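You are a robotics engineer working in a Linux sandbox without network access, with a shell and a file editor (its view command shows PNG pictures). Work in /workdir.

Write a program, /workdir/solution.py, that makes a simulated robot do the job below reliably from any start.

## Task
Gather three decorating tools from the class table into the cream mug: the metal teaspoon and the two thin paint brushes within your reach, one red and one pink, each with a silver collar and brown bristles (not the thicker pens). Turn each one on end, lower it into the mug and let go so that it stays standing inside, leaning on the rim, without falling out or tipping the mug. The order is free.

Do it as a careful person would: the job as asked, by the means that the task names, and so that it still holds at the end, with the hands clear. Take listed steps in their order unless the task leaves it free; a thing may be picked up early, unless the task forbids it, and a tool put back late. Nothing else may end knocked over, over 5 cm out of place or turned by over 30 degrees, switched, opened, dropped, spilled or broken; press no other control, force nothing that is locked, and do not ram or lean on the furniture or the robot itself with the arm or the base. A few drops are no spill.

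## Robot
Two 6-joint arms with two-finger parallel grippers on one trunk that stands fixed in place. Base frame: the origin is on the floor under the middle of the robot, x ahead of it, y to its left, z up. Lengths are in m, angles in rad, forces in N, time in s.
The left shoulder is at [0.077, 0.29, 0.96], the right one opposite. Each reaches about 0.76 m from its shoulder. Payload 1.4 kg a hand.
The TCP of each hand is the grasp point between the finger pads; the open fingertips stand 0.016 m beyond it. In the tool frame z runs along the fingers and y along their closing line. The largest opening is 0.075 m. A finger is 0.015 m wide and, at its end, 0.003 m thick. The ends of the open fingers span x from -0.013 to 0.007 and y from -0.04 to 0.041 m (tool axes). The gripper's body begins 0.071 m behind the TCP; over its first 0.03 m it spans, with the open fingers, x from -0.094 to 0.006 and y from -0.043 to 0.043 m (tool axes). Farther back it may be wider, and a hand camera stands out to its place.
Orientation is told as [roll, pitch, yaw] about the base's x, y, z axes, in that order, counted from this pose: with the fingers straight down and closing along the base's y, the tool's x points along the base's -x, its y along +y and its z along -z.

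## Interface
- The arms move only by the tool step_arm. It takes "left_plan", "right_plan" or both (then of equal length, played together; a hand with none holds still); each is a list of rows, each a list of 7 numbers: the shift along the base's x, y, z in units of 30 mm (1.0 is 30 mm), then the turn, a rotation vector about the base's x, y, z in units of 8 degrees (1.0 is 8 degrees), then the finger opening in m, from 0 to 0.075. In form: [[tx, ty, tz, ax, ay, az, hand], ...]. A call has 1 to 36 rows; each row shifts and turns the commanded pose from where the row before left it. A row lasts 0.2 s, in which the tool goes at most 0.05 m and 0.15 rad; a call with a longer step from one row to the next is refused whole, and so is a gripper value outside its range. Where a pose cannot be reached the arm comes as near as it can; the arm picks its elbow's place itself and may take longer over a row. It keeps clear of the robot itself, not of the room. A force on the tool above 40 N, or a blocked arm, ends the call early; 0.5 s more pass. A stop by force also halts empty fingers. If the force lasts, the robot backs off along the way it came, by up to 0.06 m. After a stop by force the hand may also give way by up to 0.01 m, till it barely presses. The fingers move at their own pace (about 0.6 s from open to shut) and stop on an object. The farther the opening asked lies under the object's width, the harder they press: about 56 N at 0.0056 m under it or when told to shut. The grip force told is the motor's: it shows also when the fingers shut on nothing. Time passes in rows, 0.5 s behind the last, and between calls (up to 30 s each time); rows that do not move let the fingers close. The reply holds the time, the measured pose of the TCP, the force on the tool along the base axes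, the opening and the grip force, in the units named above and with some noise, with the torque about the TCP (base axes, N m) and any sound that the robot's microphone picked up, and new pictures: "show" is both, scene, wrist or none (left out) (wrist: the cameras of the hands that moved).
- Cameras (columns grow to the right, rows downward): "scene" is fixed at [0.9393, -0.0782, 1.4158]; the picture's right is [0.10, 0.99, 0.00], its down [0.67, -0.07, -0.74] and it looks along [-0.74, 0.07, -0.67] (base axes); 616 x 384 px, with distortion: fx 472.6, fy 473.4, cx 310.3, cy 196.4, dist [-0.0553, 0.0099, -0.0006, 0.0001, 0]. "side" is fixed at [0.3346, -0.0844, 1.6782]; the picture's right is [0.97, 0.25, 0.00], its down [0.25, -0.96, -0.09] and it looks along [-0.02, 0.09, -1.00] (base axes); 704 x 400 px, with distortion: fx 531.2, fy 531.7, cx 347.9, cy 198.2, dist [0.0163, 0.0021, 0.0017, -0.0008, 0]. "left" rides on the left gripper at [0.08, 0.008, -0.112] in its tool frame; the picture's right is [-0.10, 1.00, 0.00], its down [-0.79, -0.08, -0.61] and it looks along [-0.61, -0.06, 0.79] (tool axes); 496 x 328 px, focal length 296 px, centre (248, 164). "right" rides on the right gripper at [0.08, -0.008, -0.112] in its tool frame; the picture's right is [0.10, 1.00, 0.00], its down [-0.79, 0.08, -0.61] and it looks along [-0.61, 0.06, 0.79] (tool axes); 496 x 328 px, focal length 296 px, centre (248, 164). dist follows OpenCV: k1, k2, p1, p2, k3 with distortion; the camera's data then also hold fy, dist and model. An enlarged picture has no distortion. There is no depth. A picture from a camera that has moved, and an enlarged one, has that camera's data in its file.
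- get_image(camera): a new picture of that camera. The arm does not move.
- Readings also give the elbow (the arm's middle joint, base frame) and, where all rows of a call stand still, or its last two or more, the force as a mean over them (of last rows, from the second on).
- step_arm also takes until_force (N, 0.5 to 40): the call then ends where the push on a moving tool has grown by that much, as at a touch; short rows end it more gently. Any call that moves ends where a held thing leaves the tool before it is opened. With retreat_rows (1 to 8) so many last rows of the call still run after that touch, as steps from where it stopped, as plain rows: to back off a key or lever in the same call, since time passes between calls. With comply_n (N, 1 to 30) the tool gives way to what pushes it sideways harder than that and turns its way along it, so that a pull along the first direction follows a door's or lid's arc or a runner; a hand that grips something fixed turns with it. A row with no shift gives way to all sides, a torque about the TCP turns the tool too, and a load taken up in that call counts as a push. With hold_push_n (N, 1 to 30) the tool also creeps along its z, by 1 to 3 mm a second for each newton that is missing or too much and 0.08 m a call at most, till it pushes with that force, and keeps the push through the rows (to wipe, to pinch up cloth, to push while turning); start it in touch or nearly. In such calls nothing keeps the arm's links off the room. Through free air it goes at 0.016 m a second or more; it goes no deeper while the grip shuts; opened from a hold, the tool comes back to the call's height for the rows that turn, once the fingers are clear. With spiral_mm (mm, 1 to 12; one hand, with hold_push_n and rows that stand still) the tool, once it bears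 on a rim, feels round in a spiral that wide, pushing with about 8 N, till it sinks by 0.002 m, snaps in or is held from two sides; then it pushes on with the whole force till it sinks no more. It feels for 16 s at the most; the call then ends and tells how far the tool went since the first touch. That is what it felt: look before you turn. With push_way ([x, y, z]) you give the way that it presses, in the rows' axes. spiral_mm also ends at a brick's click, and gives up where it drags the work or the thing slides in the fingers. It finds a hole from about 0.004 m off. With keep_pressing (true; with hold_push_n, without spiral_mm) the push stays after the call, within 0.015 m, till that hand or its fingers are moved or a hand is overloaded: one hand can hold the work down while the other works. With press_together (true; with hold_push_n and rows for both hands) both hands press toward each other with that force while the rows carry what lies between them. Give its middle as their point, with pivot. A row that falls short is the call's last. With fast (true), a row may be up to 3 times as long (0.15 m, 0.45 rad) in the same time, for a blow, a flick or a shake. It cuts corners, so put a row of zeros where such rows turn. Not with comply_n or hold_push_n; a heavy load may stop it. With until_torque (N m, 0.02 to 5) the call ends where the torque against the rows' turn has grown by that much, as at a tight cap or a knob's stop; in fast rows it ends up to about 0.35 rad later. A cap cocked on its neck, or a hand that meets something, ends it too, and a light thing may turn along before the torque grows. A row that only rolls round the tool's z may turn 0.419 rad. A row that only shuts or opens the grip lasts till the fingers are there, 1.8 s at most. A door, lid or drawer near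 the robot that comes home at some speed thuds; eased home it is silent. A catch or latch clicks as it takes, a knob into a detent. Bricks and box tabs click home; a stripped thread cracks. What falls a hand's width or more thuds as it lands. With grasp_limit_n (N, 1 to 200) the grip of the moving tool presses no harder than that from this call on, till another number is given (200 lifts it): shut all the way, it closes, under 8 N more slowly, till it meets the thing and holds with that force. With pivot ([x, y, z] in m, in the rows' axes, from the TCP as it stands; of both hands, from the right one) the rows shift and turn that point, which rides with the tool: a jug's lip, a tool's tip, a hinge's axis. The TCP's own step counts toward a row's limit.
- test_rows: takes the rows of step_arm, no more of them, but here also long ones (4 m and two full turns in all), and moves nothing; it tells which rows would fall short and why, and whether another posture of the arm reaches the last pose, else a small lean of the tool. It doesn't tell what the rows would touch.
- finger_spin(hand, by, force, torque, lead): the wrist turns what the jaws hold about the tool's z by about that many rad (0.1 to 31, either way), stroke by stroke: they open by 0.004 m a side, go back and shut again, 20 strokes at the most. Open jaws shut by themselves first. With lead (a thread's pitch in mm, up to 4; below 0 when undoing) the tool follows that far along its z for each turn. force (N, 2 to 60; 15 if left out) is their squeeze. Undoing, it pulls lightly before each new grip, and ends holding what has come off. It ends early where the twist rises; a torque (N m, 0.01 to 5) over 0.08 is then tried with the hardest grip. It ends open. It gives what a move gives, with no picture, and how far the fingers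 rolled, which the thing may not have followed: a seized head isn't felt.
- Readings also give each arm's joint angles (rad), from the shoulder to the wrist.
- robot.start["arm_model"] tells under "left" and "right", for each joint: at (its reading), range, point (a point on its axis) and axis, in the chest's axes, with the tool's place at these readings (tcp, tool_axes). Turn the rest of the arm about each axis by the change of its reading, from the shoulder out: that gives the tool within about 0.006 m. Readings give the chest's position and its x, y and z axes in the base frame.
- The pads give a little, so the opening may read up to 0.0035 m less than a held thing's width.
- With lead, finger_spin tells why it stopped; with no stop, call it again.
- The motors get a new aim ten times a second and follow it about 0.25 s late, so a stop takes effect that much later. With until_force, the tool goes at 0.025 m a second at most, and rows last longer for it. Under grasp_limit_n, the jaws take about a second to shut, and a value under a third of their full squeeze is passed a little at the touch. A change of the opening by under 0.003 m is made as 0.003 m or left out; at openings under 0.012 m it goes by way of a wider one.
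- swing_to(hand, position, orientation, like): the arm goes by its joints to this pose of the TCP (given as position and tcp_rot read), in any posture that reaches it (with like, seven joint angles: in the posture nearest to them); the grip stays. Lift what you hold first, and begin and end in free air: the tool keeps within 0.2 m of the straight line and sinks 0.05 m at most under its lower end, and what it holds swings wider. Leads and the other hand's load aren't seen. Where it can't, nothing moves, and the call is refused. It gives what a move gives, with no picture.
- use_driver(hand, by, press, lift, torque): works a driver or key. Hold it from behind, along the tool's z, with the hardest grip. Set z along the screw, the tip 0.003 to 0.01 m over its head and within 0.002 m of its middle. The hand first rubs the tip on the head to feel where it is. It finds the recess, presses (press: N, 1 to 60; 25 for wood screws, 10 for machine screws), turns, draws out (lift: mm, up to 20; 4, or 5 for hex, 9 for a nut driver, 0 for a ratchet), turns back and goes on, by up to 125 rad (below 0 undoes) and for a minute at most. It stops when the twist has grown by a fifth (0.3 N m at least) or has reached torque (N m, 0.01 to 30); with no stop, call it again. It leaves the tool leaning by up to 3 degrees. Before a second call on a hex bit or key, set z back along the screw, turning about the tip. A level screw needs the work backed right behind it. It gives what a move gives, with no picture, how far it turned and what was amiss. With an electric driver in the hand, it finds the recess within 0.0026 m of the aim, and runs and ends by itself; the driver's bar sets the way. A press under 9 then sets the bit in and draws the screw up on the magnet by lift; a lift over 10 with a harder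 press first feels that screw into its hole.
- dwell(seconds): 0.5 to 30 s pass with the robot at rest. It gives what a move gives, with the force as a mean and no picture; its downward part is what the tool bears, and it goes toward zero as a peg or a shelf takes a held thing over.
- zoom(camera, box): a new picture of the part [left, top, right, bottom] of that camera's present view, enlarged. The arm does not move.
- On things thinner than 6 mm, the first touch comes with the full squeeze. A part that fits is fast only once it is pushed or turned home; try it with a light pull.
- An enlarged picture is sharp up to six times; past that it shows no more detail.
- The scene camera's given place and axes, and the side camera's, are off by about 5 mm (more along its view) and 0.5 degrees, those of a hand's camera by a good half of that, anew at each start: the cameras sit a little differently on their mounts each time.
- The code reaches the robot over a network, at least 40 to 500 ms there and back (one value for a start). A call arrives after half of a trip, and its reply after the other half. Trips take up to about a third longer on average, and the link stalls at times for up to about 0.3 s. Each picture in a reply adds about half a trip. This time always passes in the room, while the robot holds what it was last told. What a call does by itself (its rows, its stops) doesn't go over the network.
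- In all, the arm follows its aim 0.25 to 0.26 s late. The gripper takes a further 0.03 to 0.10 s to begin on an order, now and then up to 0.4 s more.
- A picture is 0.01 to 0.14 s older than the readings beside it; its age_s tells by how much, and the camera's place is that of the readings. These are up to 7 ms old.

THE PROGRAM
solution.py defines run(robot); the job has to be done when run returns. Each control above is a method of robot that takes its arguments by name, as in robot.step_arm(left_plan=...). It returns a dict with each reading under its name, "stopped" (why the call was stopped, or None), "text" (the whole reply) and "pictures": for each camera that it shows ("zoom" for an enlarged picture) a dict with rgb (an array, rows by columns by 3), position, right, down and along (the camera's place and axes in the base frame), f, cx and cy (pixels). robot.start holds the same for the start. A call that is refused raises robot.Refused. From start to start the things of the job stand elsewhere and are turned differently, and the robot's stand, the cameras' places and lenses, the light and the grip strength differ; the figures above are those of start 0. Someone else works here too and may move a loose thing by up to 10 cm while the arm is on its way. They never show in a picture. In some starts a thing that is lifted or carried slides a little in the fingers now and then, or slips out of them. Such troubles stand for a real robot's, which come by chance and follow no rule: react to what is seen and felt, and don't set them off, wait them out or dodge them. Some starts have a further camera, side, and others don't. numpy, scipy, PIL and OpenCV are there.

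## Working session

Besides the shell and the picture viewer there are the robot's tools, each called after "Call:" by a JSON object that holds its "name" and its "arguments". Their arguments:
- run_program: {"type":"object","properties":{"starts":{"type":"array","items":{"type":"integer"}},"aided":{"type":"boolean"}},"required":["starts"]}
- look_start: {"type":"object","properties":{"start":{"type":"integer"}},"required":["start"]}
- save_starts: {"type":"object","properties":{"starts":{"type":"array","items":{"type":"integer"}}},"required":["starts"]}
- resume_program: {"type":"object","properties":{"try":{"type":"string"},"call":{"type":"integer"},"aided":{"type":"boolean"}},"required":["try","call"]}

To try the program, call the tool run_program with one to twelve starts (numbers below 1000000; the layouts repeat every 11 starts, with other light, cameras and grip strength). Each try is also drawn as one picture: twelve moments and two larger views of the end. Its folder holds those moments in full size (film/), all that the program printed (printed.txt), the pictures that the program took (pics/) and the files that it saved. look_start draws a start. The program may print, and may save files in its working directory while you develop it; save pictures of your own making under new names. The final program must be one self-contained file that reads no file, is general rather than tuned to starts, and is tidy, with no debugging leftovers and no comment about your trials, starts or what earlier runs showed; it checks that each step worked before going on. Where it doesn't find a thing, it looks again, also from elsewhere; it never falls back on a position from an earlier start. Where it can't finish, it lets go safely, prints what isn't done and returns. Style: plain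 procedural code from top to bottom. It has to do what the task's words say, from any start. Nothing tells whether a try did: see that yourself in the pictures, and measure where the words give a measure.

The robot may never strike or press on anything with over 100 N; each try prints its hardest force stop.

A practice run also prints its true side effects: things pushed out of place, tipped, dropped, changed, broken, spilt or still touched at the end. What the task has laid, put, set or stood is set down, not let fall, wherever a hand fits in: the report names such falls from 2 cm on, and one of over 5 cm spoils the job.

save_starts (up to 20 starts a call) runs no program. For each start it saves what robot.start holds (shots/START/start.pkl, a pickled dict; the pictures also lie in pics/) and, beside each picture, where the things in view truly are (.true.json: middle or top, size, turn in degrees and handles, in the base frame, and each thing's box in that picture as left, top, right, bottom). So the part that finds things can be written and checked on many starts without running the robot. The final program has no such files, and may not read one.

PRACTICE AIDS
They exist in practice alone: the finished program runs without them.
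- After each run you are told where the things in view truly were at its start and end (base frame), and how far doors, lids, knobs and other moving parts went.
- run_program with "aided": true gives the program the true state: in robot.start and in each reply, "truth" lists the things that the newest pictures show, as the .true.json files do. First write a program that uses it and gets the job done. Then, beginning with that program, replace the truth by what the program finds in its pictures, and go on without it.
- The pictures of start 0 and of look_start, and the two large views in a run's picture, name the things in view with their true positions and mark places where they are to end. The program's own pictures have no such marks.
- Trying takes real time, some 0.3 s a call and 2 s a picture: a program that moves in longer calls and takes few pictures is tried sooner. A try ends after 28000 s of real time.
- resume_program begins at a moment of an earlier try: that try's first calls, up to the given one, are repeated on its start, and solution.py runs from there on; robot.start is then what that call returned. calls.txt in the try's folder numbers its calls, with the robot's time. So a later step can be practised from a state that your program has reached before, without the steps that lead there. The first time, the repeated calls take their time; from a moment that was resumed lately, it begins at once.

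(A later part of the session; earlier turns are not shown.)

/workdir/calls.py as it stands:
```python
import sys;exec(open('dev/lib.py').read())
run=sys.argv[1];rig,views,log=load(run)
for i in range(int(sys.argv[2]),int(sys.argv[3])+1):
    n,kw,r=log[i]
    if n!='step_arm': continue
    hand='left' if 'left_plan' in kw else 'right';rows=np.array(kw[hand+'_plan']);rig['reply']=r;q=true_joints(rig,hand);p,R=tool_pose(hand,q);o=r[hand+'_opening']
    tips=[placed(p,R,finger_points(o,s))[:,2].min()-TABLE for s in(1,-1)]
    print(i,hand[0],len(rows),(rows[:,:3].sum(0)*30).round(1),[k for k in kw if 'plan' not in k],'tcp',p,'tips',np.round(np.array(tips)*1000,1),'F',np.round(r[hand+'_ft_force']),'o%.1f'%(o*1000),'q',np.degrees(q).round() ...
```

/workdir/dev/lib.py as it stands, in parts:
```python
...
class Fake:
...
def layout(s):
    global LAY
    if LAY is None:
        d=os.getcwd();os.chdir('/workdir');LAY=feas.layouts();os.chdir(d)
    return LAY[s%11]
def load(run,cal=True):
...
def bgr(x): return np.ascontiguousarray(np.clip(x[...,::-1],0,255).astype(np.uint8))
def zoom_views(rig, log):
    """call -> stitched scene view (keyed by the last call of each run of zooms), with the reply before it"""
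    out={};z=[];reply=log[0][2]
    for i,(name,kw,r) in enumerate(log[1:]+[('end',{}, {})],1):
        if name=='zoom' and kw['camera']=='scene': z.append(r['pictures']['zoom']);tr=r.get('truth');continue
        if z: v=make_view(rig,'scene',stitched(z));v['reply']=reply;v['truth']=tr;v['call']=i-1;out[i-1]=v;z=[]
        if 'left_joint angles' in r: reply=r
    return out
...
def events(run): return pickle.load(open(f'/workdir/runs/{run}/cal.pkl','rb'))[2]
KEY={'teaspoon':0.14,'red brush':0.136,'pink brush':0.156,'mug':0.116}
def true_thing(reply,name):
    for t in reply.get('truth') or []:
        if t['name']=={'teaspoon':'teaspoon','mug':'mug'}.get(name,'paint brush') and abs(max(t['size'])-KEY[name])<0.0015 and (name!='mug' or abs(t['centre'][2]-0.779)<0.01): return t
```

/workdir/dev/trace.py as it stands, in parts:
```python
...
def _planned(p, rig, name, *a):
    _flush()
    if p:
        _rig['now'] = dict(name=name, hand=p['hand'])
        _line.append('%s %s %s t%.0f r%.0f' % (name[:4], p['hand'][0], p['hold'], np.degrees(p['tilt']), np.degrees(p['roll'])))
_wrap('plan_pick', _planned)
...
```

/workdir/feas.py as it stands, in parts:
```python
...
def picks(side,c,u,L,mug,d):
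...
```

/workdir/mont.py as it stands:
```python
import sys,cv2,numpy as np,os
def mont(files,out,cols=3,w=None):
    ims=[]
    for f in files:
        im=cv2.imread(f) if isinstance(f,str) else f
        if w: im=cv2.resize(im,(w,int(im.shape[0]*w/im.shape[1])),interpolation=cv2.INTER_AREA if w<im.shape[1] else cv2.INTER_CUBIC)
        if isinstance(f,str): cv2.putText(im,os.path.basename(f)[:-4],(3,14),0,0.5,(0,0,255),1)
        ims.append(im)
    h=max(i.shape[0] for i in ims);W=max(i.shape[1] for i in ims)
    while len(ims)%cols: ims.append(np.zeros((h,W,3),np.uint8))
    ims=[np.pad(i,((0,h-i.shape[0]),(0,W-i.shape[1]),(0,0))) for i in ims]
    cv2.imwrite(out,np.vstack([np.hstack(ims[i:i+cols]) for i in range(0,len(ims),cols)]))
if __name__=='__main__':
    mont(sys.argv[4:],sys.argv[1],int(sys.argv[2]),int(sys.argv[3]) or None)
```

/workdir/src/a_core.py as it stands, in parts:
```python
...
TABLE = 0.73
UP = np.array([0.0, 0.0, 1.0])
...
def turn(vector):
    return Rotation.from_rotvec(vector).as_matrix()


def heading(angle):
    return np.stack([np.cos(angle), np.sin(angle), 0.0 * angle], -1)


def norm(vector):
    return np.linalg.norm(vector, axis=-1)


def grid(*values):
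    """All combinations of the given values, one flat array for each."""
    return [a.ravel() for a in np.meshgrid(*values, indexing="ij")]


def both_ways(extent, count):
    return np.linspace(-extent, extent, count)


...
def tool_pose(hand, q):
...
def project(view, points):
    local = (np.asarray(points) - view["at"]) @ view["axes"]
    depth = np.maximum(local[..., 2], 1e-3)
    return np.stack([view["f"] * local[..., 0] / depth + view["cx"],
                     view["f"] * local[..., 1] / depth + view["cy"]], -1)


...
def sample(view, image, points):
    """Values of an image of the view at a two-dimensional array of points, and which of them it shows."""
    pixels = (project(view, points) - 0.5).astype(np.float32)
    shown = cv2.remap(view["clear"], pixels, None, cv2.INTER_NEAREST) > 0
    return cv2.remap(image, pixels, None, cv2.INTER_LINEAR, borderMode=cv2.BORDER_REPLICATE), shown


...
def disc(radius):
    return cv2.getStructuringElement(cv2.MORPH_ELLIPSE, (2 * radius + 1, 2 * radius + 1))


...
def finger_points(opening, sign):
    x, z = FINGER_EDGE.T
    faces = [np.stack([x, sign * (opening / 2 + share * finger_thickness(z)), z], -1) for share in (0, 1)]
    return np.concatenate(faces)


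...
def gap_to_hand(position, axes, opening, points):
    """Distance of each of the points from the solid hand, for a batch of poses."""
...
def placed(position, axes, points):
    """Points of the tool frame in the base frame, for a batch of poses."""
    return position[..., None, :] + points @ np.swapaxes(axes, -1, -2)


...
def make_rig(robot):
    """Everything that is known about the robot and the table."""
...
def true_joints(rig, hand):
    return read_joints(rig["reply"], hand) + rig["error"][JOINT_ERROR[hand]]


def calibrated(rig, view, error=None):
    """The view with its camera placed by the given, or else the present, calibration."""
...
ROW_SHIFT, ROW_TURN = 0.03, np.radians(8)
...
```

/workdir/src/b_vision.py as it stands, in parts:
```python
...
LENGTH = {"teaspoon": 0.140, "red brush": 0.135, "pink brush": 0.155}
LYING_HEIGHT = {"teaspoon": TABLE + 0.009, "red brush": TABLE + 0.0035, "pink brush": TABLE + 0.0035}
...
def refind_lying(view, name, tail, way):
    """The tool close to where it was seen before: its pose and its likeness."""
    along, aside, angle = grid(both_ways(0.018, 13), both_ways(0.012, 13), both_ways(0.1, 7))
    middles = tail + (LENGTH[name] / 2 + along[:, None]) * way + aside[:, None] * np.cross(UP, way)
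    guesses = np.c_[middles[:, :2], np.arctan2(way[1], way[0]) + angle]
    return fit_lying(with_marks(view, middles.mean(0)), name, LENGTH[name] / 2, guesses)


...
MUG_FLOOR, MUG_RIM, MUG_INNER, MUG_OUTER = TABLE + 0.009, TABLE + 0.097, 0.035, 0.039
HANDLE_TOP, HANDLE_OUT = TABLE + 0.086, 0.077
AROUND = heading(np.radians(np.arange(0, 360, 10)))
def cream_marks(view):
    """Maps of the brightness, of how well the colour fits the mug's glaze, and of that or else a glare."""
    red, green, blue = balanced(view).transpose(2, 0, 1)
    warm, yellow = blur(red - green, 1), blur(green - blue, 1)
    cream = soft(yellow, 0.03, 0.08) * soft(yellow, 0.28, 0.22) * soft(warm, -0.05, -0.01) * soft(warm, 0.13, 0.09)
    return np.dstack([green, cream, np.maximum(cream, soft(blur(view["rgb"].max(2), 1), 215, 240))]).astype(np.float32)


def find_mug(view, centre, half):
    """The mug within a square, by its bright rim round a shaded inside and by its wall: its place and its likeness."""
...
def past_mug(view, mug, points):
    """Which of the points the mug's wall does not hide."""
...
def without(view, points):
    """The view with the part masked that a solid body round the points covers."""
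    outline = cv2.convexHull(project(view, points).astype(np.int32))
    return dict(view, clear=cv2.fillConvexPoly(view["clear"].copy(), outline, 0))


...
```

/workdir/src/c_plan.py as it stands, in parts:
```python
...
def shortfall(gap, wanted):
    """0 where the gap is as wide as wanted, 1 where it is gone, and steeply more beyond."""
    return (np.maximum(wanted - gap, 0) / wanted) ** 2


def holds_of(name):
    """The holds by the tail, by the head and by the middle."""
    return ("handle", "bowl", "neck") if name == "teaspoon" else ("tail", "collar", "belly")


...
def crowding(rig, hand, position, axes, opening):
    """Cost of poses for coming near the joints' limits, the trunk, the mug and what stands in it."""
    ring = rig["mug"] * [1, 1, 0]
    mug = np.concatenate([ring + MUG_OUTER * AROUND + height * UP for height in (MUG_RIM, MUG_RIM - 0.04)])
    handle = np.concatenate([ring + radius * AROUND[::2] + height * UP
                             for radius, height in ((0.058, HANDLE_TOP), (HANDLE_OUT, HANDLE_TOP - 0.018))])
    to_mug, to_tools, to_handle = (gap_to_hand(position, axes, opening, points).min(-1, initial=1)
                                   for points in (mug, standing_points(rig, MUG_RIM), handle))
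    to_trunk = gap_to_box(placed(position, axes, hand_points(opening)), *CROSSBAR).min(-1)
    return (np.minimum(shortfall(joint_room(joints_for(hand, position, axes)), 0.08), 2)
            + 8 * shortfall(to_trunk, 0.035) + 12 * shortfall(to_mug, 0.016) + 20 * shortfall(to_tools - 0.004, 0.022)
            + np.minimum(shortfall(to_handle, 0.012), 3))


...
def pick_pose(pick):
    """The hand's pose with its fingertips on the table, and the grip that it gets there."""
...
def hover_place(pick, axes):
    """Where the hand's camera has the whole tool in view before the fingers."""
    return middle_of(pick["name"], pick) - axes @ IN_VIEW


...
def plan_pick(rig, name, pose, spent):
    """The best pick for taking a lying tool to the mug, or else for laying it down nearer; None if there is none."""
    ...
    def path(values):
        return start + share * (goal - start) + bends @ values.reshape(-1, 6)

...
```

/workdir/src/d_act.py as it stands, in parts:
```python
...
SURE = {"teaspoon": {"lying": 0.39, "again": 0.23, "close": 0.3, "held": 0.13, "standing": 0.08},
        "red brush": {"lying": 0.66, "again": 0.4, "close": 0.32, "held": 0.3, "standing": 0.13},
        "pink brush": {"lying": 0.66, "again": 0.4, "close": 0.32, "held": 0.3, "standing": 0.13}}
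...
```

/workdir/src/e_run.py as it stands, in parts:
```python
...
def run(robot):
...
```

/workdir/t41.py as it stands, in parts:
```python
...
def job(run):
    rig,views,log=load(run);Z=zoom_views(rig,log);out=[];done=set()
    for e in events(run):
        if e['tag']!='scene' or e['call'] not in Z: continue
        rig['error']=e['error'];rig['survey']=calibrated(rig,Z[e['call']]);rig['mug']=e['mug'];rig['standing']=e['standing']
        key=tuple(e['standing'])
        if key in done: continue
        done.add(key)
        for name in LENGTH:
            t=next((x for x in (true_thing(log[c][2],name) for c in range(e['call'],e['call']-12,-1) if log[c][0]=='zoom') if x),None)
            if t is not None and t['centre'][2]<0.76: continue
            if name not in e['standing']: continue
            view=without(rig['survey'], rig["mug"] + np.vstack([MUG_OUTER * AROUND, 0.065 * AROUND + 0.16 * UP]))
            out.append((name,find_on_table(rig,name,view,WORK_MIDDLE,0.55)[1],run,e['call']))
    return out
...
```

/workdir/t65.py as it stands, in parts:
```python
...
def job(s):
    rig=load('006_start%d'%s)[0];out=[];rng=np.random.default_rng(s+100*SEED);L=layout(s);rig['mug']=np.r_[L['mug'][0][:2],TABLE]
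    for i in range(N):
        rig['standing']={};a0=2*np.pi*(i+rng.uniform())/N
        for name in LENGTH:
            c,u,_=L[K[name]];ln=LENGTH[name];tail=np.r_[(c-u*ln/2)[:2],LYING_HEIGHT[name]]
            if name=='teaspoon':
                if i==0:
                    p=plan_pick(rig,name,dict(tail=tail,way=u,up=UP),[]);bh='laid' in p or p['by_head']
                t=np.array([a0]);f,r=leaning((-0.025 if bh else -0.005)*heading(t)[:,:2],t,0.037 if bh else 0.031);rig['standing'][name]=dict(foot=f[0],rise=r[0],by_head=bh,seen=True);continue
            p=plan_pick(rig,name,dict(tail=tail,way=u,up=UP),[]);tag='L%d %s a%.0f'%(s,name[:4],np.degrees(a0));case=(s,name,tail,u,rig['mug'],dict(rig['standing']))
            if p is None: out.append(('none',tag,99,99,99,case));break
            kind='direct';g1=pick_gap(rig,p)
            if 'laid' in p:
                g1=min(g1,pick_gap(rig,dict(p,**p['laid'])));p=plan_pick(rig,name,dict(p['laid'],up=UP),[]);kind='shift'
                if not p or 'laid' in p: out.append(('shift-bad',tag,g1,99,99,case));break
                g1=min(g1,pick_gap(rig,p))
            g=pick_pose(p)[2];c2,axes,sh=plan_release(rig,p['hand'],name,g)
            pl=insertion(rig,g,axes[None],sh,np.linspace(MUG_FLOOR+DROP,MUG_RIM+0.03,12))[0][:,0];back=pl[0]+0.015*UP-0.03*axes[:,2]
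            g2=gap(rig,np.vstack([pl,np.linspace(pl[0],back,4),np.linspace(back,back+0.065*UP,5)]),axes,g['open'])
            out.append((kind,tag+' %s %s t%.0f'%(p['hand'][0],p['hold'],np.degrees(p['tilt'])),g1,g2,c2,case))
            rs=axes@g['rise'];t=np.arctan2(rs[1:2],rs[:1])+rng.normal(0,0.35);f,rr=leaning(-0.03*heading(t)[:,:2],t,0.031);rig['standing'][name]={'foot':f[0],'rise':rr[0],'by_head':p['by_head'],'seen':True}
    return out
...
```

```bash
cd /workdir && time python3 t49.py 10 3 | cut -c1-900
```

```text
Counter({'direct': 264, 'costly': 38, 'shift': 28})
L0 teas r handle t31 e109 1.1 0.8 | L0 red  r tail t24 e86 1.5 4.7 | L0 pink l collar t24 e124 0.5 3.5 | L1 teas l bowl t31 e60 1.6 0.3 | L1 red  l tail t31 e102 1.6 4.5 | L1 pink l collar t-10 e102 2.1 4.1 | L2 teas r handle t-10 e84 2.1 1.0 | L2 red  l collar t38 e111 2.6 4.3 | L2 pink l collar t24 e48 1.9 4.9 | L3 teas r bowl t31 e100 1.6 0.2 | L3 red  l collar t38 e114 1.3 4.6 | L3 pink l tail t24 e117 1.1 4.9 | L4 teas r bowl t-10 e56 3.5 0.6 | L4 red  l collar t-10 e95 2.1 4.9 | L4 pink l collar t-10 e106 2.1 3.3 | L5 teas r bowl t31 e72 1.6 0.2 | L5 red  l tail t38 e114 2.3 3.3 | L5 pink l collar t-10 e112 2.1 3.1 | L6 teas r bowl t24 e129 4.1 1.6 | L6 red  r tail t38 e97 2.4 3.7 | L6 pink l tail t24 e120 1.1 5.3 | L7 teas r handle t31 e63 1.0 0.9 | L7 red  r tail t31 e55 1.6 4.2 | L7 pink l collar t45 e129 2.4 11.8 | L8 teas r handle t31 e75 0.6 0.8 | L8 red  l tail t-10 e77 3.1 
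costly L2 red  r0.58 dm0.168 l collar t24 e81 9.0 7.9
costly L2 red  r0.58 dm0.178 l collar t24 e65 0.9 7.9
costly L2 red  r0.43 dm0.096 r collar t24 e57 3.2 6.3
costly L2 pink r0.60 dm0.211 l collar t24 e43 3.5 4.9
costly L2 pink r0.62 dm0.233 roll-27 c2.5 r tail t31 e41 3.9 4.4
costly L3 red  r0.43 dm0.104 l collar t24 e119 2.3 7.3
costly L3 red  r0.41 dm0.165 l collar t24 e119 0.9 7.3
costly L4 red  r0.43 dm0.076 l tail t-10 e70 4.6 3.8
costly L6 teas r0.37 dm0.070 r handle t-17 e59 8.7 0.4
costly L6 red  r0.60 dm0.138 r tail t24 e61 3.2 5.2
costly L6 red  r0.55 dm0.096 r tail t24 e85 3.2 5.2
costly L7 red  r0.51 dm0.073 l collar t-10 e52 3.0 5.3
costly L7 red  r0.54 dm0.056 l collar t-10 e53 3.7 5.3
costly L7 red  r0.54 dm0.069 l collar t-10 e45 3.3 5.3
costly L7 pink r0.50 dm0.298 l collar t45 e129 2.4 11.8
costly L7 pink r0.55 dm0.307 l collar t45 e114 2.4 11.8
costly L7 pink r0.50 dm0.375 l collar t45 e128 2.4 11.8
costly L7 pink r0.46 dm0.357 l collar t45 e138 3.7 11.8
costly L7 pink r0.57 dm0.350 l collar t45 e109 2.4 11.8
costly L7 pink r0.54 dm0.357 l collar t45 e119 2.4 11.8
costly L7 pink r0.55 dm0.201 r collar t45 e42 3.5 5.8
costly L7 pink r0.40 dm0.318 r collar t45 e54 11.3 5.8
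costly L7 pink r0.49 dm0.370 l collar t45 e123 2.4 11.8
costly L7 pink r0.59 dm0.288 l collar t45 e103 2.4 11.8
costly L7 pink r0.51 dm0.352 l collar t45 e126 2.4 11.8
costly L8 pink r0.15 dm0.360 l collar t-24 e130 21.7 4.3
costly L8 pink r0.14 dm0.356 l collar t-17 e132 12.9 4.3
costly L8 pink r0.22 dm0.272 l collar t-17 e132 4.7 4.3
costly L8 pink r0.16 dm0.366 l collar t-17 e120 6.6 4.3
costly L8 pink r0.15 dm0.367 l collar t-24 e123 11.5 4.3
costly L9 red  r0.53 dm0.085 r collar t38 e106 4.8 4.7
costly L9 pink r0.45 dm0.247 l tail t38 e134 2.3 6.1
costly L9 pink r0.54 dm0.213 l tail t45 e119 3.4 4.8
costly L9 pink r0.37 dm0.241 r tail t-10 e45 5.2 3.4
costly L9 pink r0.52 dm0.311 l tail t45 e125 3.4 4.8
costly L9 pink r0.53 dm0.207 l tail t45 e121 3.4 4.8
costly L9 pink r0.40 dm0.297 l tail t31 e137 3.0 8.0
costly L9 pink r0.52 dm0.165 l tail t45 e122 3.4 4.8
costly L10 red  r0.52 dm0.150 r tail t24 e94 2.5 6.1
costly L10 pink r0.28 dm0.366 l tail t-10 e90 3.1 5.8
real	4m4.585s
user	7m22.065s
sys	0m1.835s
```

```bash
cd /workdir && cat > t66.py <<'EOF'
# hover pictures with narrow fingers masked in
exec(open('dev/lib.py').read())
cv2.setNumThreads(1)
def job(run):
    rig,views,log=load(run);V={v['call']:v for v in views if not v['zoom']};out=[]
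    for e in events(run):
        if e['tag']!='hover' or e['found'][1]<SURE[e['name']]['again']: continue
        rig['error']=e['error'];v=calibrated(rig,V[e['call']]);w=v
        for sg in (1,-1): w=without(w,placed(*v['tool'],finger_points(0.024,sg)))
        w['clear']=cv2.erode(w['clear'],disc(3));a=refind_lying(v,e['name'],e['tail'],e['way']);b=refind_lying(w,e['name'],e['tail'],e['way'])
        out.append((run[9:],e['name'][:4],a[1],b[1],1000*norm(a[0]['tail']-b[0]['tail'])))
    return out
from multiprocessing import Pool
R=sum(Pool(2).map(job,sorted(os.path.basename(p) for a in sys.argv[1:] for p in glob.glob('runs/%s*'%a)),1),[])
f=lambda L:' | '.join('%s %s %.2f->%.2f d%.1f'%r for r in L)
print(len(R),f(sorted(R,key=lambda r:r[3]/r[2])[:10]));print(f(sorted(R,key=lambda r:-r[4])[:6]))
EOF
time python3 t66.py 027 026
```

```text
61 66 teas 0.48->0.46 d7.5 | 977 teas 0.53->0.51 d0.2 | 69 teas 0.30->0.29 d0.7 | 75 red  0.80->0.80 d0.2 | 207 teas 0.54->0.53 d0.8 | 977 teas 0.43->0.42 d0.1 | 67 pink 0.77->0.77 d0.0 | 76 teas 0.38->0.38 d0.0 | 72 red  0.74->0.74 d0.0 | 76 pink 0.92->0.92 d0.4
66 teas 0.48->0.46 d7.5 | 68 teas 0.64->0.64 d1.0 | 207 teas 0.54->0.53 d0.8 | 210 pink 0.79->0.80 d0.7 | 69 teas 0.30->0.29 d0.7 | 76 red  0.80->0.80 d0.4
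real	0m17.882s
user	0m30.138s
sys	0m4.123s
```

```bash
cd /workdir && cat > t67.py <<'EOF'
# smallest gaps between the hand (along its rows) and the mug's wall / true handle; mug's true shifts
exec(open('t39.py').read().split('def job')[0])
def job(run):
    log=pickle.load(open(f'runs/{run}/log.pkl','rb'));E=events(run);rig=make_rig(Fake(log[0][2]));m=None;res={};prev=log[0][2];k=0;mv=[];lastc=None
    for i,(n,kw,r) in enumerate(log[1:],1):
        while k+1<len(E) and E[k+1]['call']<i: k+=1
        e=E[k];rig['error']=e['error']
        if n=='step_arm' and m is not None and e['mug'] is not None and 'name' in e:
            hand='left' if 'left_plan' in kw else 'right';u=heading(np.radians(m['yaw']));ring=e['mug']*[1,1,0]
            wall=np.concatenate([ring+MUG_OUTER*AROUND+h*UP for h in np.linspace(MUG_RIM,TABLE+0.01,6)])
            hd=np.array([ring+rr*u+h*UP for rr,h in((0.045,HANDLE_TOP),(0.058,HANDLE_TOP),(0.07,HANDLE_TOP-0.008),(HANDLE_OUT,HANDLE_TOP-0.02),(HANDLE_OUT,HANDLE_TOP-0.035),(0.07,HANDLE_TOP-0.05))]);hd=np.vstack([hd+s*0.006*np.cross(UP,u) for s in(-1,1)])
            rig['reply']=prev;p0,R0=tool_pose(hand,true_joints(rig,hand));rig['reply']=r;p1,R1=tool_pose(hand,true_joints(rig,hand))
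            rows=np.array(kw[hand+'_plan']);P=[p0];R=[R0]
            for row in rows: P.append(P[-1]+row[:3]*ROW_SHIFT);R.append(turn(row[3:6]*ROW_TURN)@R[-1])
            P=np.array(P);R=np.array(R);sh=np.linspace(0,1,len(P))[:,None];P=P+sh*(p1-P[-1]);R=turn(sh*Rotation.from_matrix(R1@R[-1].T).as_rotvec())@R
            o=np.interp(np.arange(len(P)),[1,4],[prev[hand+'_opening'],r[hand+'_opening']])
            over=norm((p1-e['mug'])[:2])<0.06 or norm((p0-e['mug'])[:2])<0.06
            for nm,pts in(('wall',wall),('handle',hd)):
                g=min(gap_to_hand(P[j],R[j],o[j],pts).min() for j in range(len(P)));key=nm+(' rel' if over else ' pick')
                if g<res.get(key,(1,))[0]: res[key]=(g,i)
        if 'left_joint angles' in r: prev=r
        t=true_thing(r,'mug')
        if t:
            m=t;c=np.array(t['centre'])
            if lastc is not None and norm(c-lastc)>0.0035: mv.append('c%d:%.0f'%(i,1000*norm(c-lastc)))
            lastc=c
    return run,res,mv
if __name__=='__main__':
  from multiprocessing import Pool
  R=Pool(2).map(job,sorted(os.path.basename(p) for a in sys.argv[1:] for p in glob.glob('runs/%s*'%a) if os.path.exists(p+'/cal.pkl')))
  for key in('wall pick','handle pick','wall rel','handle rel'):
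    print(key,' '.join('%s(L%d,c%d):%.0f'%(r[:3]+'_'+r[9:],int(r[9:])%11,x[key][1],1000*x[key][0]) for r,x,_ in sorted((a for a in R if key in a[1]),key=lambda a:a[1][key][0])[:10]))
  print('moves',[(r[:3]+'_'+r[9:],mv) for r,_,mv in R if mv])
EOF
python3 t67.py 020 021 022 023 026 027
```

```text
wall pick 020_49(L5,c62):6 023_65(L10,c57):6 021_59(L4,c45):9 027_75(L9,c114):13 023_61(L6,c126):14 021_57(L2,c83):16 027_73(L7,c104):16 026_207(L9,c124):18 022_61(L6,c43):18 022_64(L9,c112):19
handle pick 021_59(L4,c55):-6 020_49(L5,c55):-2 023_61(L6,c126):7 020_51(L7,c48):7 027_73(L7,c50):8 023_7(L7,c61):12 022_62(L7,c50):12 022_61(L6,c156):16 022_53(L9,c42):17 020_50(L6,c81):18
wall rel 027_66(L0,c59):-1 023_103(L4,c62):3 022_61(L6,c181):3 022_54(L10,c68):3 027_68(L2,c80):3 023_61(L6,c155):5 021_55(L0,c62):6 027_76(L10,c76):7 027_70(L4,c69):7 026_210(L1,c110):7
handle rel 022_54(L10,c69):12 021_54(L10,c174):14 027_68(L2,c80):15 022_61(L6,c177):15 023_61(L6,c71):16 023_7(L7,c82):17 026_210(L1,c114):17 020_49(L5,c111):19 020_50(L6,c142):20 023_103(L4,c65):20
moves []
```

```bash
cd /workdir && for a in "021_start59 53 56" "020_start49 52 56" "020_start49 61 63" "023_start65 55 58" "020_start51 46 49" "027_start73 48 51" "027_start66 57 61"; do echo $a; python3 calls.py $a | cut -c1-150; done; grep -h "^teas" runs/021_start59/printed.txt runs/020_start49/printed.txt runs/023_start65/printed.txt runs/020_start51/printed.txt runs/027_start73/printed.txt runs/027_start66/printed.txt
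```

```text
021_start59 53 56
53 l 3 [0. 0. 4.] [] tcp [ 0.565 -0.079  0.754] tips [7.3 7.8] F [-2.  3.  3.] o13.2 q [-35.  72.  50.  18. 102. -12.] 
54 l 2 [0. 0. 0.] [] tcp [ 0.565 -0.079  0.754] tips [7.7 7.9] F [-0.  0.  4.] o6.8 q [-35.  72.  50.  18. 102. -12.] 
55 l 5 [-6.5  6.7 87.5] [] tcp [ 0.55  -0.067  0.812] tips [64.9 65.5] F [ 2. -1. -2.] o6.8 q [-34.  66.  46.  33. 102. -12.] 
56 l 20 [-120.4   24.   164.2] [] tcp [ 0.431 -0.046  0.981] tips [217.5 217.5] F [ 3. -4. -0.] o6.8 q [ -60.   42.   65.   63.   45. -104.] 
020_start49 52 56
52 r 19 [ 398.4  473.3 -274.2] [] tcp [ 0.561 -0.12   0.832] tips [108.2  65.6] F [2. 1. 1.] o75.1 q [ 12.  42.  91.   8.  72. -34.] 
53 r 1 [0. 0. 0.] ['show'] tcp [ 0.561 -0.12   0.832] tips [108.2  65.6] F [ 1. -0.  2.] o75.1 q [ 12.  42.  91.   8.  72. -34.] 
54 r 6 [ 85.6  44.3 -75. ] [] tcp [ 0.657 -0.067  0.77 ] tips [33.  17.7] F [5. 0. 1.] o23.8 q [ 15.  74.  46.  20.  74. -40.] 
55 r 2 [-5.3 -2.6 -9.9] [] tcp [ 0.649 -0.07   0.753] tips [15.5  1. ] F [-5. -2.  1.] o23.8 q [ 15.  74.  48.  20.  76. -40.] 
56 r 1 [0. 0. 0.] ['show'] tcp [ 0.649 -0.07   0.753] tips [15.5  1. ] F [-3.  0.  1.] o23.8 q [ 15.  74.  48.  20.  76. -40.] 
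020_start49 61 63
61 r 5 [0. 0. 0.] ['hold_push_n', 'push_way'] tcp [ 0.659 -0.062  0.75 ] tips [9.1 0.3] F [-5. -2.  5.] o12.8 q [ 16.  78.  43.  20.  76. -40.] 
62 r 3 [0. 0. 4.] [] tcp [ 0.659 -0.062  0.75 ] tips [9.1 0.3] F [-3. -1.  4.] o12.8 q [ 16.  78.  43.  20.  76. -40.] 
63 r 2 [0. 0. 0.] [] tcp [ 0.661 -0.061  0.749] tips [5.7 3.1] F [-4. -1.  3.] o1.7 q [ 16.  78.  42.  20.  76. -40.] 
023_start65 55 58
55 r 13 [ 255.8  409.4 -221.3] [] tcp [ 0.436 -0.198  0.879] tips [131.1 133.5] F [-4.  0.  2.] o75.0 q [  5.  29.  94.  58.  81. -94.] 
56 r 1 [0. 0. 0.] ['show'] tcp [ 0.436 -0.197  0.879] tips [131.1 133.5] F [-0. -0.  2.] o75.0 q [  5.  29.  94.  58.  81. -94.] 
57 r 6 [  -0.1  -57.5 -114.2] [] tcp [ 0.438 -0.253  0.766] tips [18.6 19.8] F [-2.  1.  2.] o24.1 q [ -4.  42. 102.  40.  80. -87.] 
58 r 1 [-0.8 -0.9 -0.7] [] tcp [ 0.437 -0.256  0.765] tips [17.5 18.5] F [0. 0. 2.] o24.1 q [ -4.  42. 102.  39.  80. -86.] 
020_start51 46 49
46 r 5 [0. 0. 0.] ['hold_push_n', 'push_way'] tcp [ 0.559 -0.278  0.746] tips [-0.9 -0.9] F [-3. -1.  5.] o13.6 q [  8.  64.  62.  52. 121. -85.] 
47 r 3 [0. 0. 4.] [] tcp [ 0.559 -0.278  0.746] tips [-0.4 -0.5] F [-5. -1.  3.] o13.2 q [  8.  63.  62.  52. 122. -86.] 
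48 r 2 [0. 0. 0.] [] tcp [ 0.559 -0.278  0.746] tips [-0.3 -0.4] F [-4. -1.  4.] o7.2 q [  8.  63.  62.  52. 122. -86.] 
49 r 5 [-2.2  0.6 89.5] [] tcp [ 0.549 -0.278  0.813] tips [65.8 66.2] F [-2. -1. -2.] o7.2 q [  8.  57.  58.  65. 120. -86.] 
027_start73 48 51
48 r 2 [0. 0. 0.] [] tcp [ 0.563 -0.276  0.747] tips [-0.2 -0.3] F [-4. -1.  2.] o12.8 q [  8.  64.  60.  53. 121. -86.] 
49 r 5 [0. 0. 0.] ['hold_push_n', 'push_way'] tcp [ 0.563 -0.276  0.746] tips [-0.6 -0.7] F [-4.  0.  5.] o12.8 q [  8.  64.  60.  53. 121. -86.] 
50 r 3 [0. 0. 4.] [] tcp [ 0.564 -0.276  0.747] tips [-0.2 -0.3] F [-3. -0.  3.] o12.8 q [  8.  64.  60.  53. 121. -86.] 
51 r 2 [0. 0. 0.] [] tcp [ 0.563 -0.277  0.746] tips [-0.6 -0.6] F [-6.  0.  4.] o7.2 q [  8.  65.  60.  53. 121. -86.] 
027_start66 57 61
58 r 2 [0. 0. 0.] [] tcp [ 0.418 -0.026  0.844] tips [75.1 75. ] F [-2. -4.  2.] o23.8 q [ 57.  45.  97.  34. 138.  97.] 
59 r 6 [-19.5  11.7 102.9] [] tcp [ 0.397 -0.017  0.933] tips [166.1 165.1] F [ 1.  1. -2.] o23.8 q [ 60.  35.  89.  54. 138.  93.] 
60 r 4 [ 1.5 -0.  -1.3] [] tcp [ 0.396 -0.016  0.931] tips [184.  184.5] F [-0.  1. -1.] o75.1 q [ 55.  30.  86.  59. 115. 102.] 
61 r 1 [0. 0. 0.] ['show'] tcp [ 0.396 -0.016  0.931] tips [184.  184.5] F [-0. -0. -2.] o75.1 q [ 55.  30.  86.  59. 115. 102.] 
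teas r bowl t24 r-6 h0.45 n0.00 h0.00
teas l handle t38 r-3 h0.51 n0.40 o6.8 m3 held0.63 d6 o6.8 m1 held0.54 d2 o6.8 m1 m0 L5 T2:0.24
teas r bowl t31 r0 h0.57 n0.00 h0.00
teas r neck t24 r35 h0.61 n0.45 o1.7
teas r bowl t31 r0 h0.34 n0.22 o26.7 m1 held0.28 d8 o26.7 m0 held0.53 d0 o26.7 m0 m0 L1 T2:0.18
teas r handle t31 r0 h0.64 n0.07 h0.00
teas r handle t-10 r-1 h0.57 n0.18 o7.0 m2 held0.24 d3 o7.0 m1 held0.16 d3 o7.0 m0 m1 L9 T2:0.18
teas r handle t31 r0 h0.43 n0.47 o7.2 m1 held0.16 d6 o7.2 m1 held0.24 d1 o7.2 m4 m2 L10 T2:0.20
teas r handle t31 r0 h0.43 n0.48 o7.2 m1 held0.18 d7 o7.2 m1 held0.13 d19 o7.2 m1 m3 L9 T2:0.23
teas r handle t31 r1 h0.48 n0.35 o6.8 m1 held0.41 d12 o6.8 m0 held0.37 d6 o6.8 m0 m1 L7 T2:0.20
```

```bash
cd /workdir && cat > t68.py <<'EOF'
# real layouts + mover: true gap to the mug's handle and wall in the planned picks. t68.py N seed cap
exec(open('dev/lib.py').read())
exec(open('src/c_plan.py').read().replace('shortfall(to_handle, 0.012), 3)','shortfall(to_handle, 0.012), %s)'%sys.argv[3]))
from multiprocessing import Pool
cv2.setNumThreads(1)
K={'teaspoon':'spoon','red brush':'red','pink brush':'pink'}
def job(s):
    rig=load('006_start%d'%s)[0];out=[];rng=np.random.default_rng(s+100*SEED);L=layout(s);rig['mug']=np.r_[L['mug'][0][:2],TABLE];rig['standing']={};hu=L['mug'][1];ring=rig['mug']*[1,1,0]
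    hd=np.array([ring+rr*hu+h*UP for rr,h in((0.045,HANDLE_TOP),(0.058,HANDLE_TOP),(0.07,HANDLE_TOP-0.008),(HANDLE_OUT,HANDLE_TOP-0.02),(HANDLE_OUT,HANDLE_TOP-0.035),(0.07,HANDLE_TOP-0.05))]);hd=np.vstack([hd+k*0.006*np.cross(UP,hu) for k in(-1,1)])
    wall=np.concatenate([ring+MUG_OUTER*AROUND+h*UP for h in np.linspace(MUG_RIM,TABLE+0.01,6)])
    def gaps(p):
        pos,ax,g=pick_pose(p);pl=np.vstack([np.linspace(pos+0.04*UP,hover_place(p,ax),12),np.linspace(pos,pos+0.09*UP,10)])
        return np.array([1000*gap_to_hand(pl,np.array([ax]*len(pl)),g['open'],x).min() for x in(hd,wall)])
    for name in list(LENGTH)[:2]:
        c0,u0,_=L[K[name]];ln=LENGTH[name]
        for i in range(N+1):
            while True:
                c=c0+(i>0)*rng.uniform(0.05,0.1)*heading(np.array(rng.uniform(0,6.3)));u=turn((i>0)*rng.uniform(-.3,.3)*UP)@u0;tail=np.r_[(c-u*ln/2)[:2],LYING_HEIGHT[name]]
                line=tail+np.linspace(0,ln,8)[:,None]*u;dm=norm((line-rig['mug'])[:,:2]).min();dh=norm((line[:,None]-hd)[...,:2]).min()
                if (dm>0.055 and dh>0.015) or i==0: break
            if dm>0.14 and i: out.append(('far','',99,99));continue
            p=plan_pick(rig,name,dict(tail=tail,way=u,up=UP),[]);tag=f'L{s}{"*" if i==0 else ""} {name[:4]} dm{dm:.3f}'
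            if p is None: out.append(('none',tag,99,99));continue
            kind='direct';g=gaps(p)
            if 'laid' in p:
                g=np.minimum(g,gaps(dict(p,**p['laid'])));p=plan_pick(rig,name,dict(p['laid'],up=UP),[]);kind='shift'
                if not p or 'laid' in p: out.append(('shift-bad',tag,*g));continue
                g=np.minimum(g,gaps(p))
            out.append((kind,tag+' %s t%.0f'%(p['hold'],np.degrees(p['tilt'])),*g))
    return out
N=int(sys.argv[1]);SEED=int(sys.argv[2])
R=sum(Pool(2).map(job,range(11),1),[])
import collections;print(collections.Counter(r[0] for r in R))
f=lambda L:' | '.join('%s %s h%.0f w%.0f'%r for r in L)
print('bad',f([r for r in R if r[0] in('none','shift-bad')]));print('handle',f(sorted(R,key=lambda r:r[2])[:14]));print('wall',f(sorted(R,key=lambda r:r[3])[:5]))
EOF
time python3 t68.py 20 0 3; python3 t68.py 20 0 10
```

```text
Counter({'far': 268, 'direct': 172, 'shift': 22})
bad 
handle direct L3 teas dm0.097 bowl t31 h-21 w13 | direct L3 teas dm0.095 bowl t31 h-19 w14 | direct L5 teas dm0.080 bowl t45 h-14 w10 | shift L0 teas dm0.059 handle t31 h-12 w9 | direct L5 teas dm0.113 bowl t31 h-10 w24 | direct L2 teas dm0.106 handle t-10 h-8 w18 | direct L5 teas dm0.091 bowl t31 h-8 w4 | direct L3 teas dm0.107 bowl t31 h-5 w15 | direct L5 teas dm0.089 bowl t31 h-4 w10 | shift L2 red  dm0.122 collar t31 h-0 w6 | direct L2 teas dm0.105 handle t-10 h0 w21 | shift L9 teas dm0.131 bowl t31 h5 w25 | direct L6 red  dm0.087 tail t24 h7 w15 | shift L0 teas dm0.068 handle t38 h8 w12
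wall direct L2 red  dm0.104 collar t31 h23 w-3 | direct L5 teas dm0.091 bowl t31 h-8 w4 | direct L9 red  dm0.061 collar t31 h43 w4 | direct L3 red  dm0.062 collar t38 h83 w6 | direct L2 red  dm0.068 collar t24 h64 w6
Counter({'far': 268, 'direct': 172, 'shift': 22})
bad 
handle direct L3 teas dm0.095 bowl t38 h-20 w12 | direct L3 teas dm0.097 bowl t45 h-19 w14 | direct L5 teas dm0.080 bowl t45 h-14 w10 | direct L5 teas dm0.089 bowl t38 h-10 w11 | direct L2 teas dm0.106 handle t-10 h-8 w18 | direct L5 teas dm0.091 bowl t31 h-8 w4 | shift L0 teas dm0.059 handle t31 h-8 w14 | direct L5 teas dm0.113 bowl t31 h-5 w31 | direct L3 teas dm0.107 bowl t31 h-5 w15 | direct L5 teas dm0.099 bowl t45 h-0 w14 | shift L2 red  dm0.122 collar t31 h-0 w6 | direct L2 teas dm0.105 handle t-10 h0 w21 | shift L9 teas dm0.131 bowl t31 h5 w25 | direct L6 red  dm0.087 tail t24 h7 w15
wall direct L2 red  dm0.104 collar t31 h23 w-3 | direct L5 teas dm0.091 bowl t31 h-8 w4 | direct L6 teas dm0.056 handle t-10 h51 w4 | direct L9 red  dm0.061 collar t45 h46 w5 | direct L3 red  dm0.062 collar t38 h83 w6
real	1m27.220s
user	2m44.306s
sys	0m1.958s
```

```bash
cd /workdir; cat > t69.py <<'EOF'
# handle direction bench: cached crops (top view + scene) per run
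exec(open('dev/lib.py').read())
cv2.setNumThreads(1)
def small(v,mug,marks):
    c=project(v,mug+np.stack(grid([-.11,.11],[-.11,.11],[0,.11]),-1));lo=np.maximum(c.min(0),0).astype(int);hi=c.max(0).astype(int);S=np.s_[lo[1]:hi[1],lo[0]:hi[0]]
    w={k:x for k,x in v.items() if k in('at','axes','f','cx','cy','camera','cast')};w['cx']-=lo[0];w['cy']-=lo[1]
    w['rgb']=v['rgb'][S].copy();w['clear']=v['clear'][S].copy();w['bal']=marks[S].astype(np.float32);return w
def job(run):
  try:
    rig,views,log=load(run);E=events(run);V={v['call']:v for v in views if not v['zoom']}
    es=[e for e in E if e['tag']=='scene'][1];et=[e for e in E if e['tag']=='search' and e['call']<es['call']][-1];Z=zoom_views(rig,log);rig['error']=es['error']
    sv=calibrated(rig,Z[es['call']]);tv=calibrated(rig,V[et['call']]);ms=[find_mug(v,es['mug'],0.05)[0] for v in(sv,tv)]
    return dict(run=run,views=[small(v,m,balanced(v)) for v,m in zip((sv,tv),ms)],mugs=ms,true=layout(int(run[9:]))['mug'][1])
  except Exception as x: print(run,repr(x))
from multiprocessing import Pool
B=[b for b in Pool(2).map(job,sorted(os.path.basename(p) for a in sys.argv[1:] for p in glob.glob('runs/%s*'%a) if os.path.exists(p+'/cal.pkl')),1) if b];pickle.dump(B,open('dev/handle.pkl','wb'));print(len(B))
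EOF
time python3 t69.py 012 013 015 016 017 018 019 020 021 022 023 026 027
cat > t70.py <<'EOF'
exec(open('dev/lib.py').read())
def balanced(v): return v['bal']
if os.path.exists('/tmp/fh.py'): exec(open('/tmp/fh.py').read())
B=pickle.load(open('dev/handle.pkl','rb'));R=[]
for b in B:
    s=handle_scores(b['views'],b['mugs']);d=np.degrees(np.arccos(np.clip(AROUND@b['true'],-1,1)))
    R.append((b['run'][:3]+'_'+b['run'][9:],s[d<15].max(),s[d>30].max(),d[s.argmax()],b))
f=lambda L:' '.join('%s %.2f/%.2f'%r[:3] for r in L)
print(len(R),'wrong',sum(r[3]>20 for r in R),'median true %.2f false %.2f'%(np.median([r[1] for r in R]),np.median([r[2] for r in R])),'max ok err %.0f'%max(r[3] for r in R if r[3]<=20))
W=sorted(R,key=lambda r:r[1]-r[2])[:9];print(f(W))
out=[]
for r in W:
    for v in r[4]['views']: im=cv2.resize(bgr(v['rgb']),(200,200),interpolation=cv2.INTER_AREA);cv2.putText(im,r[0],(3,14),0,0.5,(0,0,255),1);out.append(im)
mont(out,'v/m.png',6)
EOF
cat > /tmp/fh.py <<'EOF'
def handle_scores(views, mugs):
    bend = both_ways(1.3, 9)
    out, height = 0.046 + 0.026 * np.cos(bend), 0.052 + 0.03 * np.sin(bend)
    ring = AROUND[:, None] * out[:, None] + height[:, None] * UP
    course = np.gradient(ring, axis=1)
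    scores = 0
    for view, mug in zip(views, mugs):
        marks, points = cream_marks(view), mug + ring
        across = np.cross(points - view["at"], course)
        across /= norm(across)[..., None]
        (middle, seen), (left, _), (right, _) = (sample(view, marks, points + aside * across) for aside in (0, 0.012, -0.012))
        scores = scores + ((middle[..., 1] - (left[..., 1] + right[..., 1]) / 2) * (seen & past_mug(view, mug, points))).mean(1)
    return scores / len(views)
EOF
python3 t70.py
```

```text
012_start20 IndexError('list index out of range')
012_start25 IndexError('list index out of range')
012_start28 IndexError('list index out of range')
013_start30 IndexError('list index out of range')
013_start32 IndexError('list index out of range')
013_start34 IndexError('list index out of range')
013_start36 IndexError('list index out of range')
015_start38 IndexError('list index out of range')
015_start41 IndexError('list index out of range')
015_start46 IndexError('list index out of range')
019_start126 IndexError('list index out of range')
019_start140 IndexError('list index out of range')
019_start38 IndexError('list index out of range')
020_start143 IndexError('list index out of range')
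020_start48 IndexError('list index out of range')
020_start50 IndexError('list index out of range')
020_start51 IndexError('list index out of range')
021_start107 IndexError('list index out of range')
021_start54 IndexError('list index out of range')
021_start56 IndexError('list index out of range')
021_start58 IndexError('list index out of range')
021_start60 IndexError('list index out of range')
012_start24 IndexError('list index out of range')
012_start26 IndexError('list index out of range')
012_start27 IndexError('list index out of range')
013_start29 IndexError('list index out of range')
013_start31 IndexError('list index out of range')
013_start33 IndexError('list index out of range')
013_start35 IndexError('list index out of range')
015_start37 IndexError('list index out of range')
015_start42 IndexError('list index out of range')
015_start44 IndexError('list index out of range')
019_start107 IndexError('list index out of range')
019_start113 IndexError('list index out of range')
019_start137 IndexError('list index out of range')
019_start143 IndexError('list index out of range')
020_start38 IndexError('list index out of range')
020_start47 IndexError('list index out of range')
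020_start49 IndexError('list index out of range')
020_start52 IndexError('list index out of range')
021_start52 IndexError('list index out of range')
021_start53 IndexError('list index out of range')
021_start55 IndexError('list index out of range')
021_start57 IndexError('list index out of range')
021_start59 IndexError('list index out of range')
32
32 wrong 0 median true 0.44 false 0.18 max ok err 8
026_210 0.30/0.27 022_63 0.35/0.32 023_41 0.32/0.29 022_61 0.18/0.15 026_866 0.24/0.20 023_111 0.35/0.27 027_74 0.31/0.23 027_78 0.29/0.19 023_61 0.27/0.15
real	1m30.842s
user	2m39.650s
sys	0m14.437s
```

View /workdir/v/m.png

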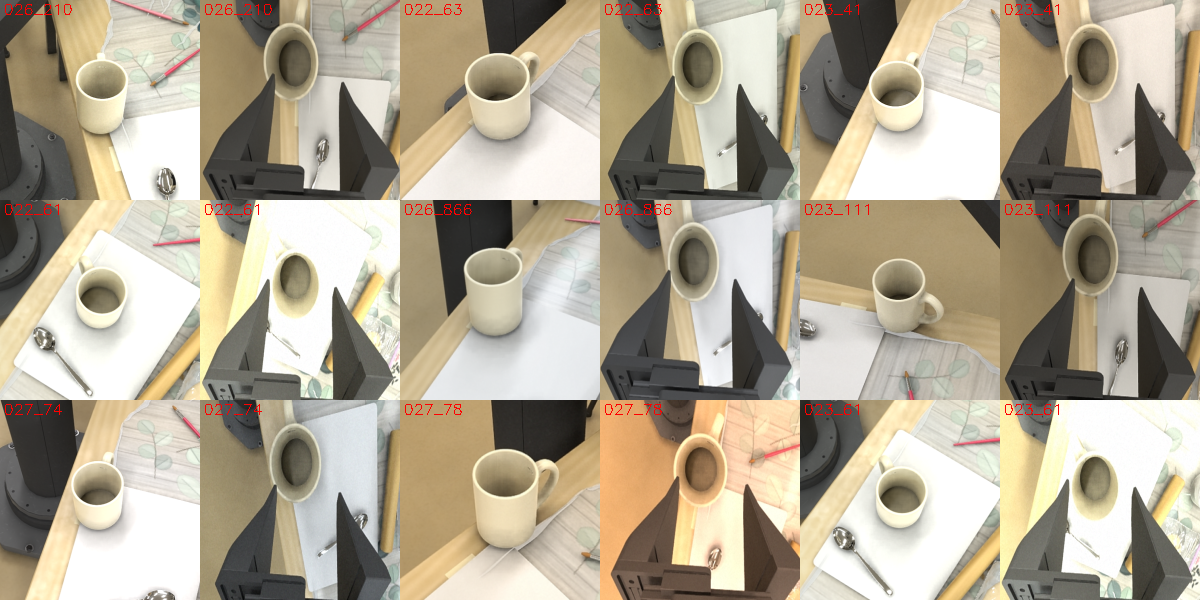

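```bash
cd /workdir && python3 - <<'EOF'
s=open('t69.py').read()
a=s.index("    es=[e for e in E");b=s.index("  except")
s=s[:a]+'''    Z=zoom_views(rig,log);out=[]
    for et in [e for e in E if e['tag']=='above'][:3]:
        es=[e for e in E if e['tag']=='scene' and e['call']>et['call']][0];rig['error']=es['error']
        sv=calibrated(rig,Z[es['call']]);tv=calibrated(rig,V[et['call']]);F=[find_mug(v,es['mug'],0.05) for v in(sv,tv)]
        if min(f[1] for f in F)<0.43: continue
        ms=[f[0] for f in F];out.append(dict(run=run,views=[small(v,m,balanced(v)) for v,m in zip((sv,tv),ms)],mugs=ms,true=layout(int(run[9:]))['mug'][1]))
    for o in out:
        for v in o['views']: v['rgb']=v['rgb'].astype(np.float16);v['bal']=v['bal'].astype(np.float16)
    return out
'''+s[b:]
s=s.replace("B=[b for b in Pool","B=[c for b in Pool").replace(",1) if b];",",1) if b for c in b];").replace('handle.pkl','handle2.pkl')
open('t69b.py','w').write(s)
s=open('t70.py').read().replace("'dev/handle.pkl'","sys.argv[1]").replace("for b in B:\n","for b in B:\n    for v in b['views']: v['rgb']=v['rgb'].astype(np.float32);v['bal']=v['bal'].astype(np.float32)\n")
open('t70.py','w').write(s)
EOF
time python3 t69b.py 013 019 020 021 022 023 026 027; python3 t70.py dev/handle2.pkl; sed -i 's/(left\[..., 1\] + right\[..., 1\]) \/ 2/np.maximum(left[..., 1], right[..., 1])/' /tmp/fh.py; python3 t70.py dev/handle.pkl;  python3 t70.py dev/handle2.pkl
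```

```text
193
193 wrong 35 median true 0.42 false 0.24 max ok err 18
022_61 0.15/0.46 021_52 0.09/0.37 020_50 0.10/0.35 020_52 0.13/0.35 021_107 0.22/0.43 020_52 0.06/0.24 023_41 0.22/0.40 026_866 0.21/0.37 019_140 0.27/0.43
32 wrong 3 median true 0.25 false 0.03 max ok err 6
022_63 -0.00/0.08 027_78 0.07/0.10 026_866 0.00/0.00 023_41 0.00/0.00 022_61 0.01/0.01 027_74 0.01/0.00 027_68 0.26/0.20 022_54 0.09/0.04 023_61 0.09/0.02
193 wrong 51 median true 0.19 false 0.07 max ok err 12
022_61 -0.04/0.44 021_107 -0.02/0.41 019_140 0.10/0.44 019_140 0.06/0.37 022_61 0.02/0.30 021_107 0.03/0.30 021_52 0.04/0.27 021_54 0.09/0.32 019_140 0.10/0.33
real	2m43.602s
user	5m6.135s
sys	0m12.262s
```

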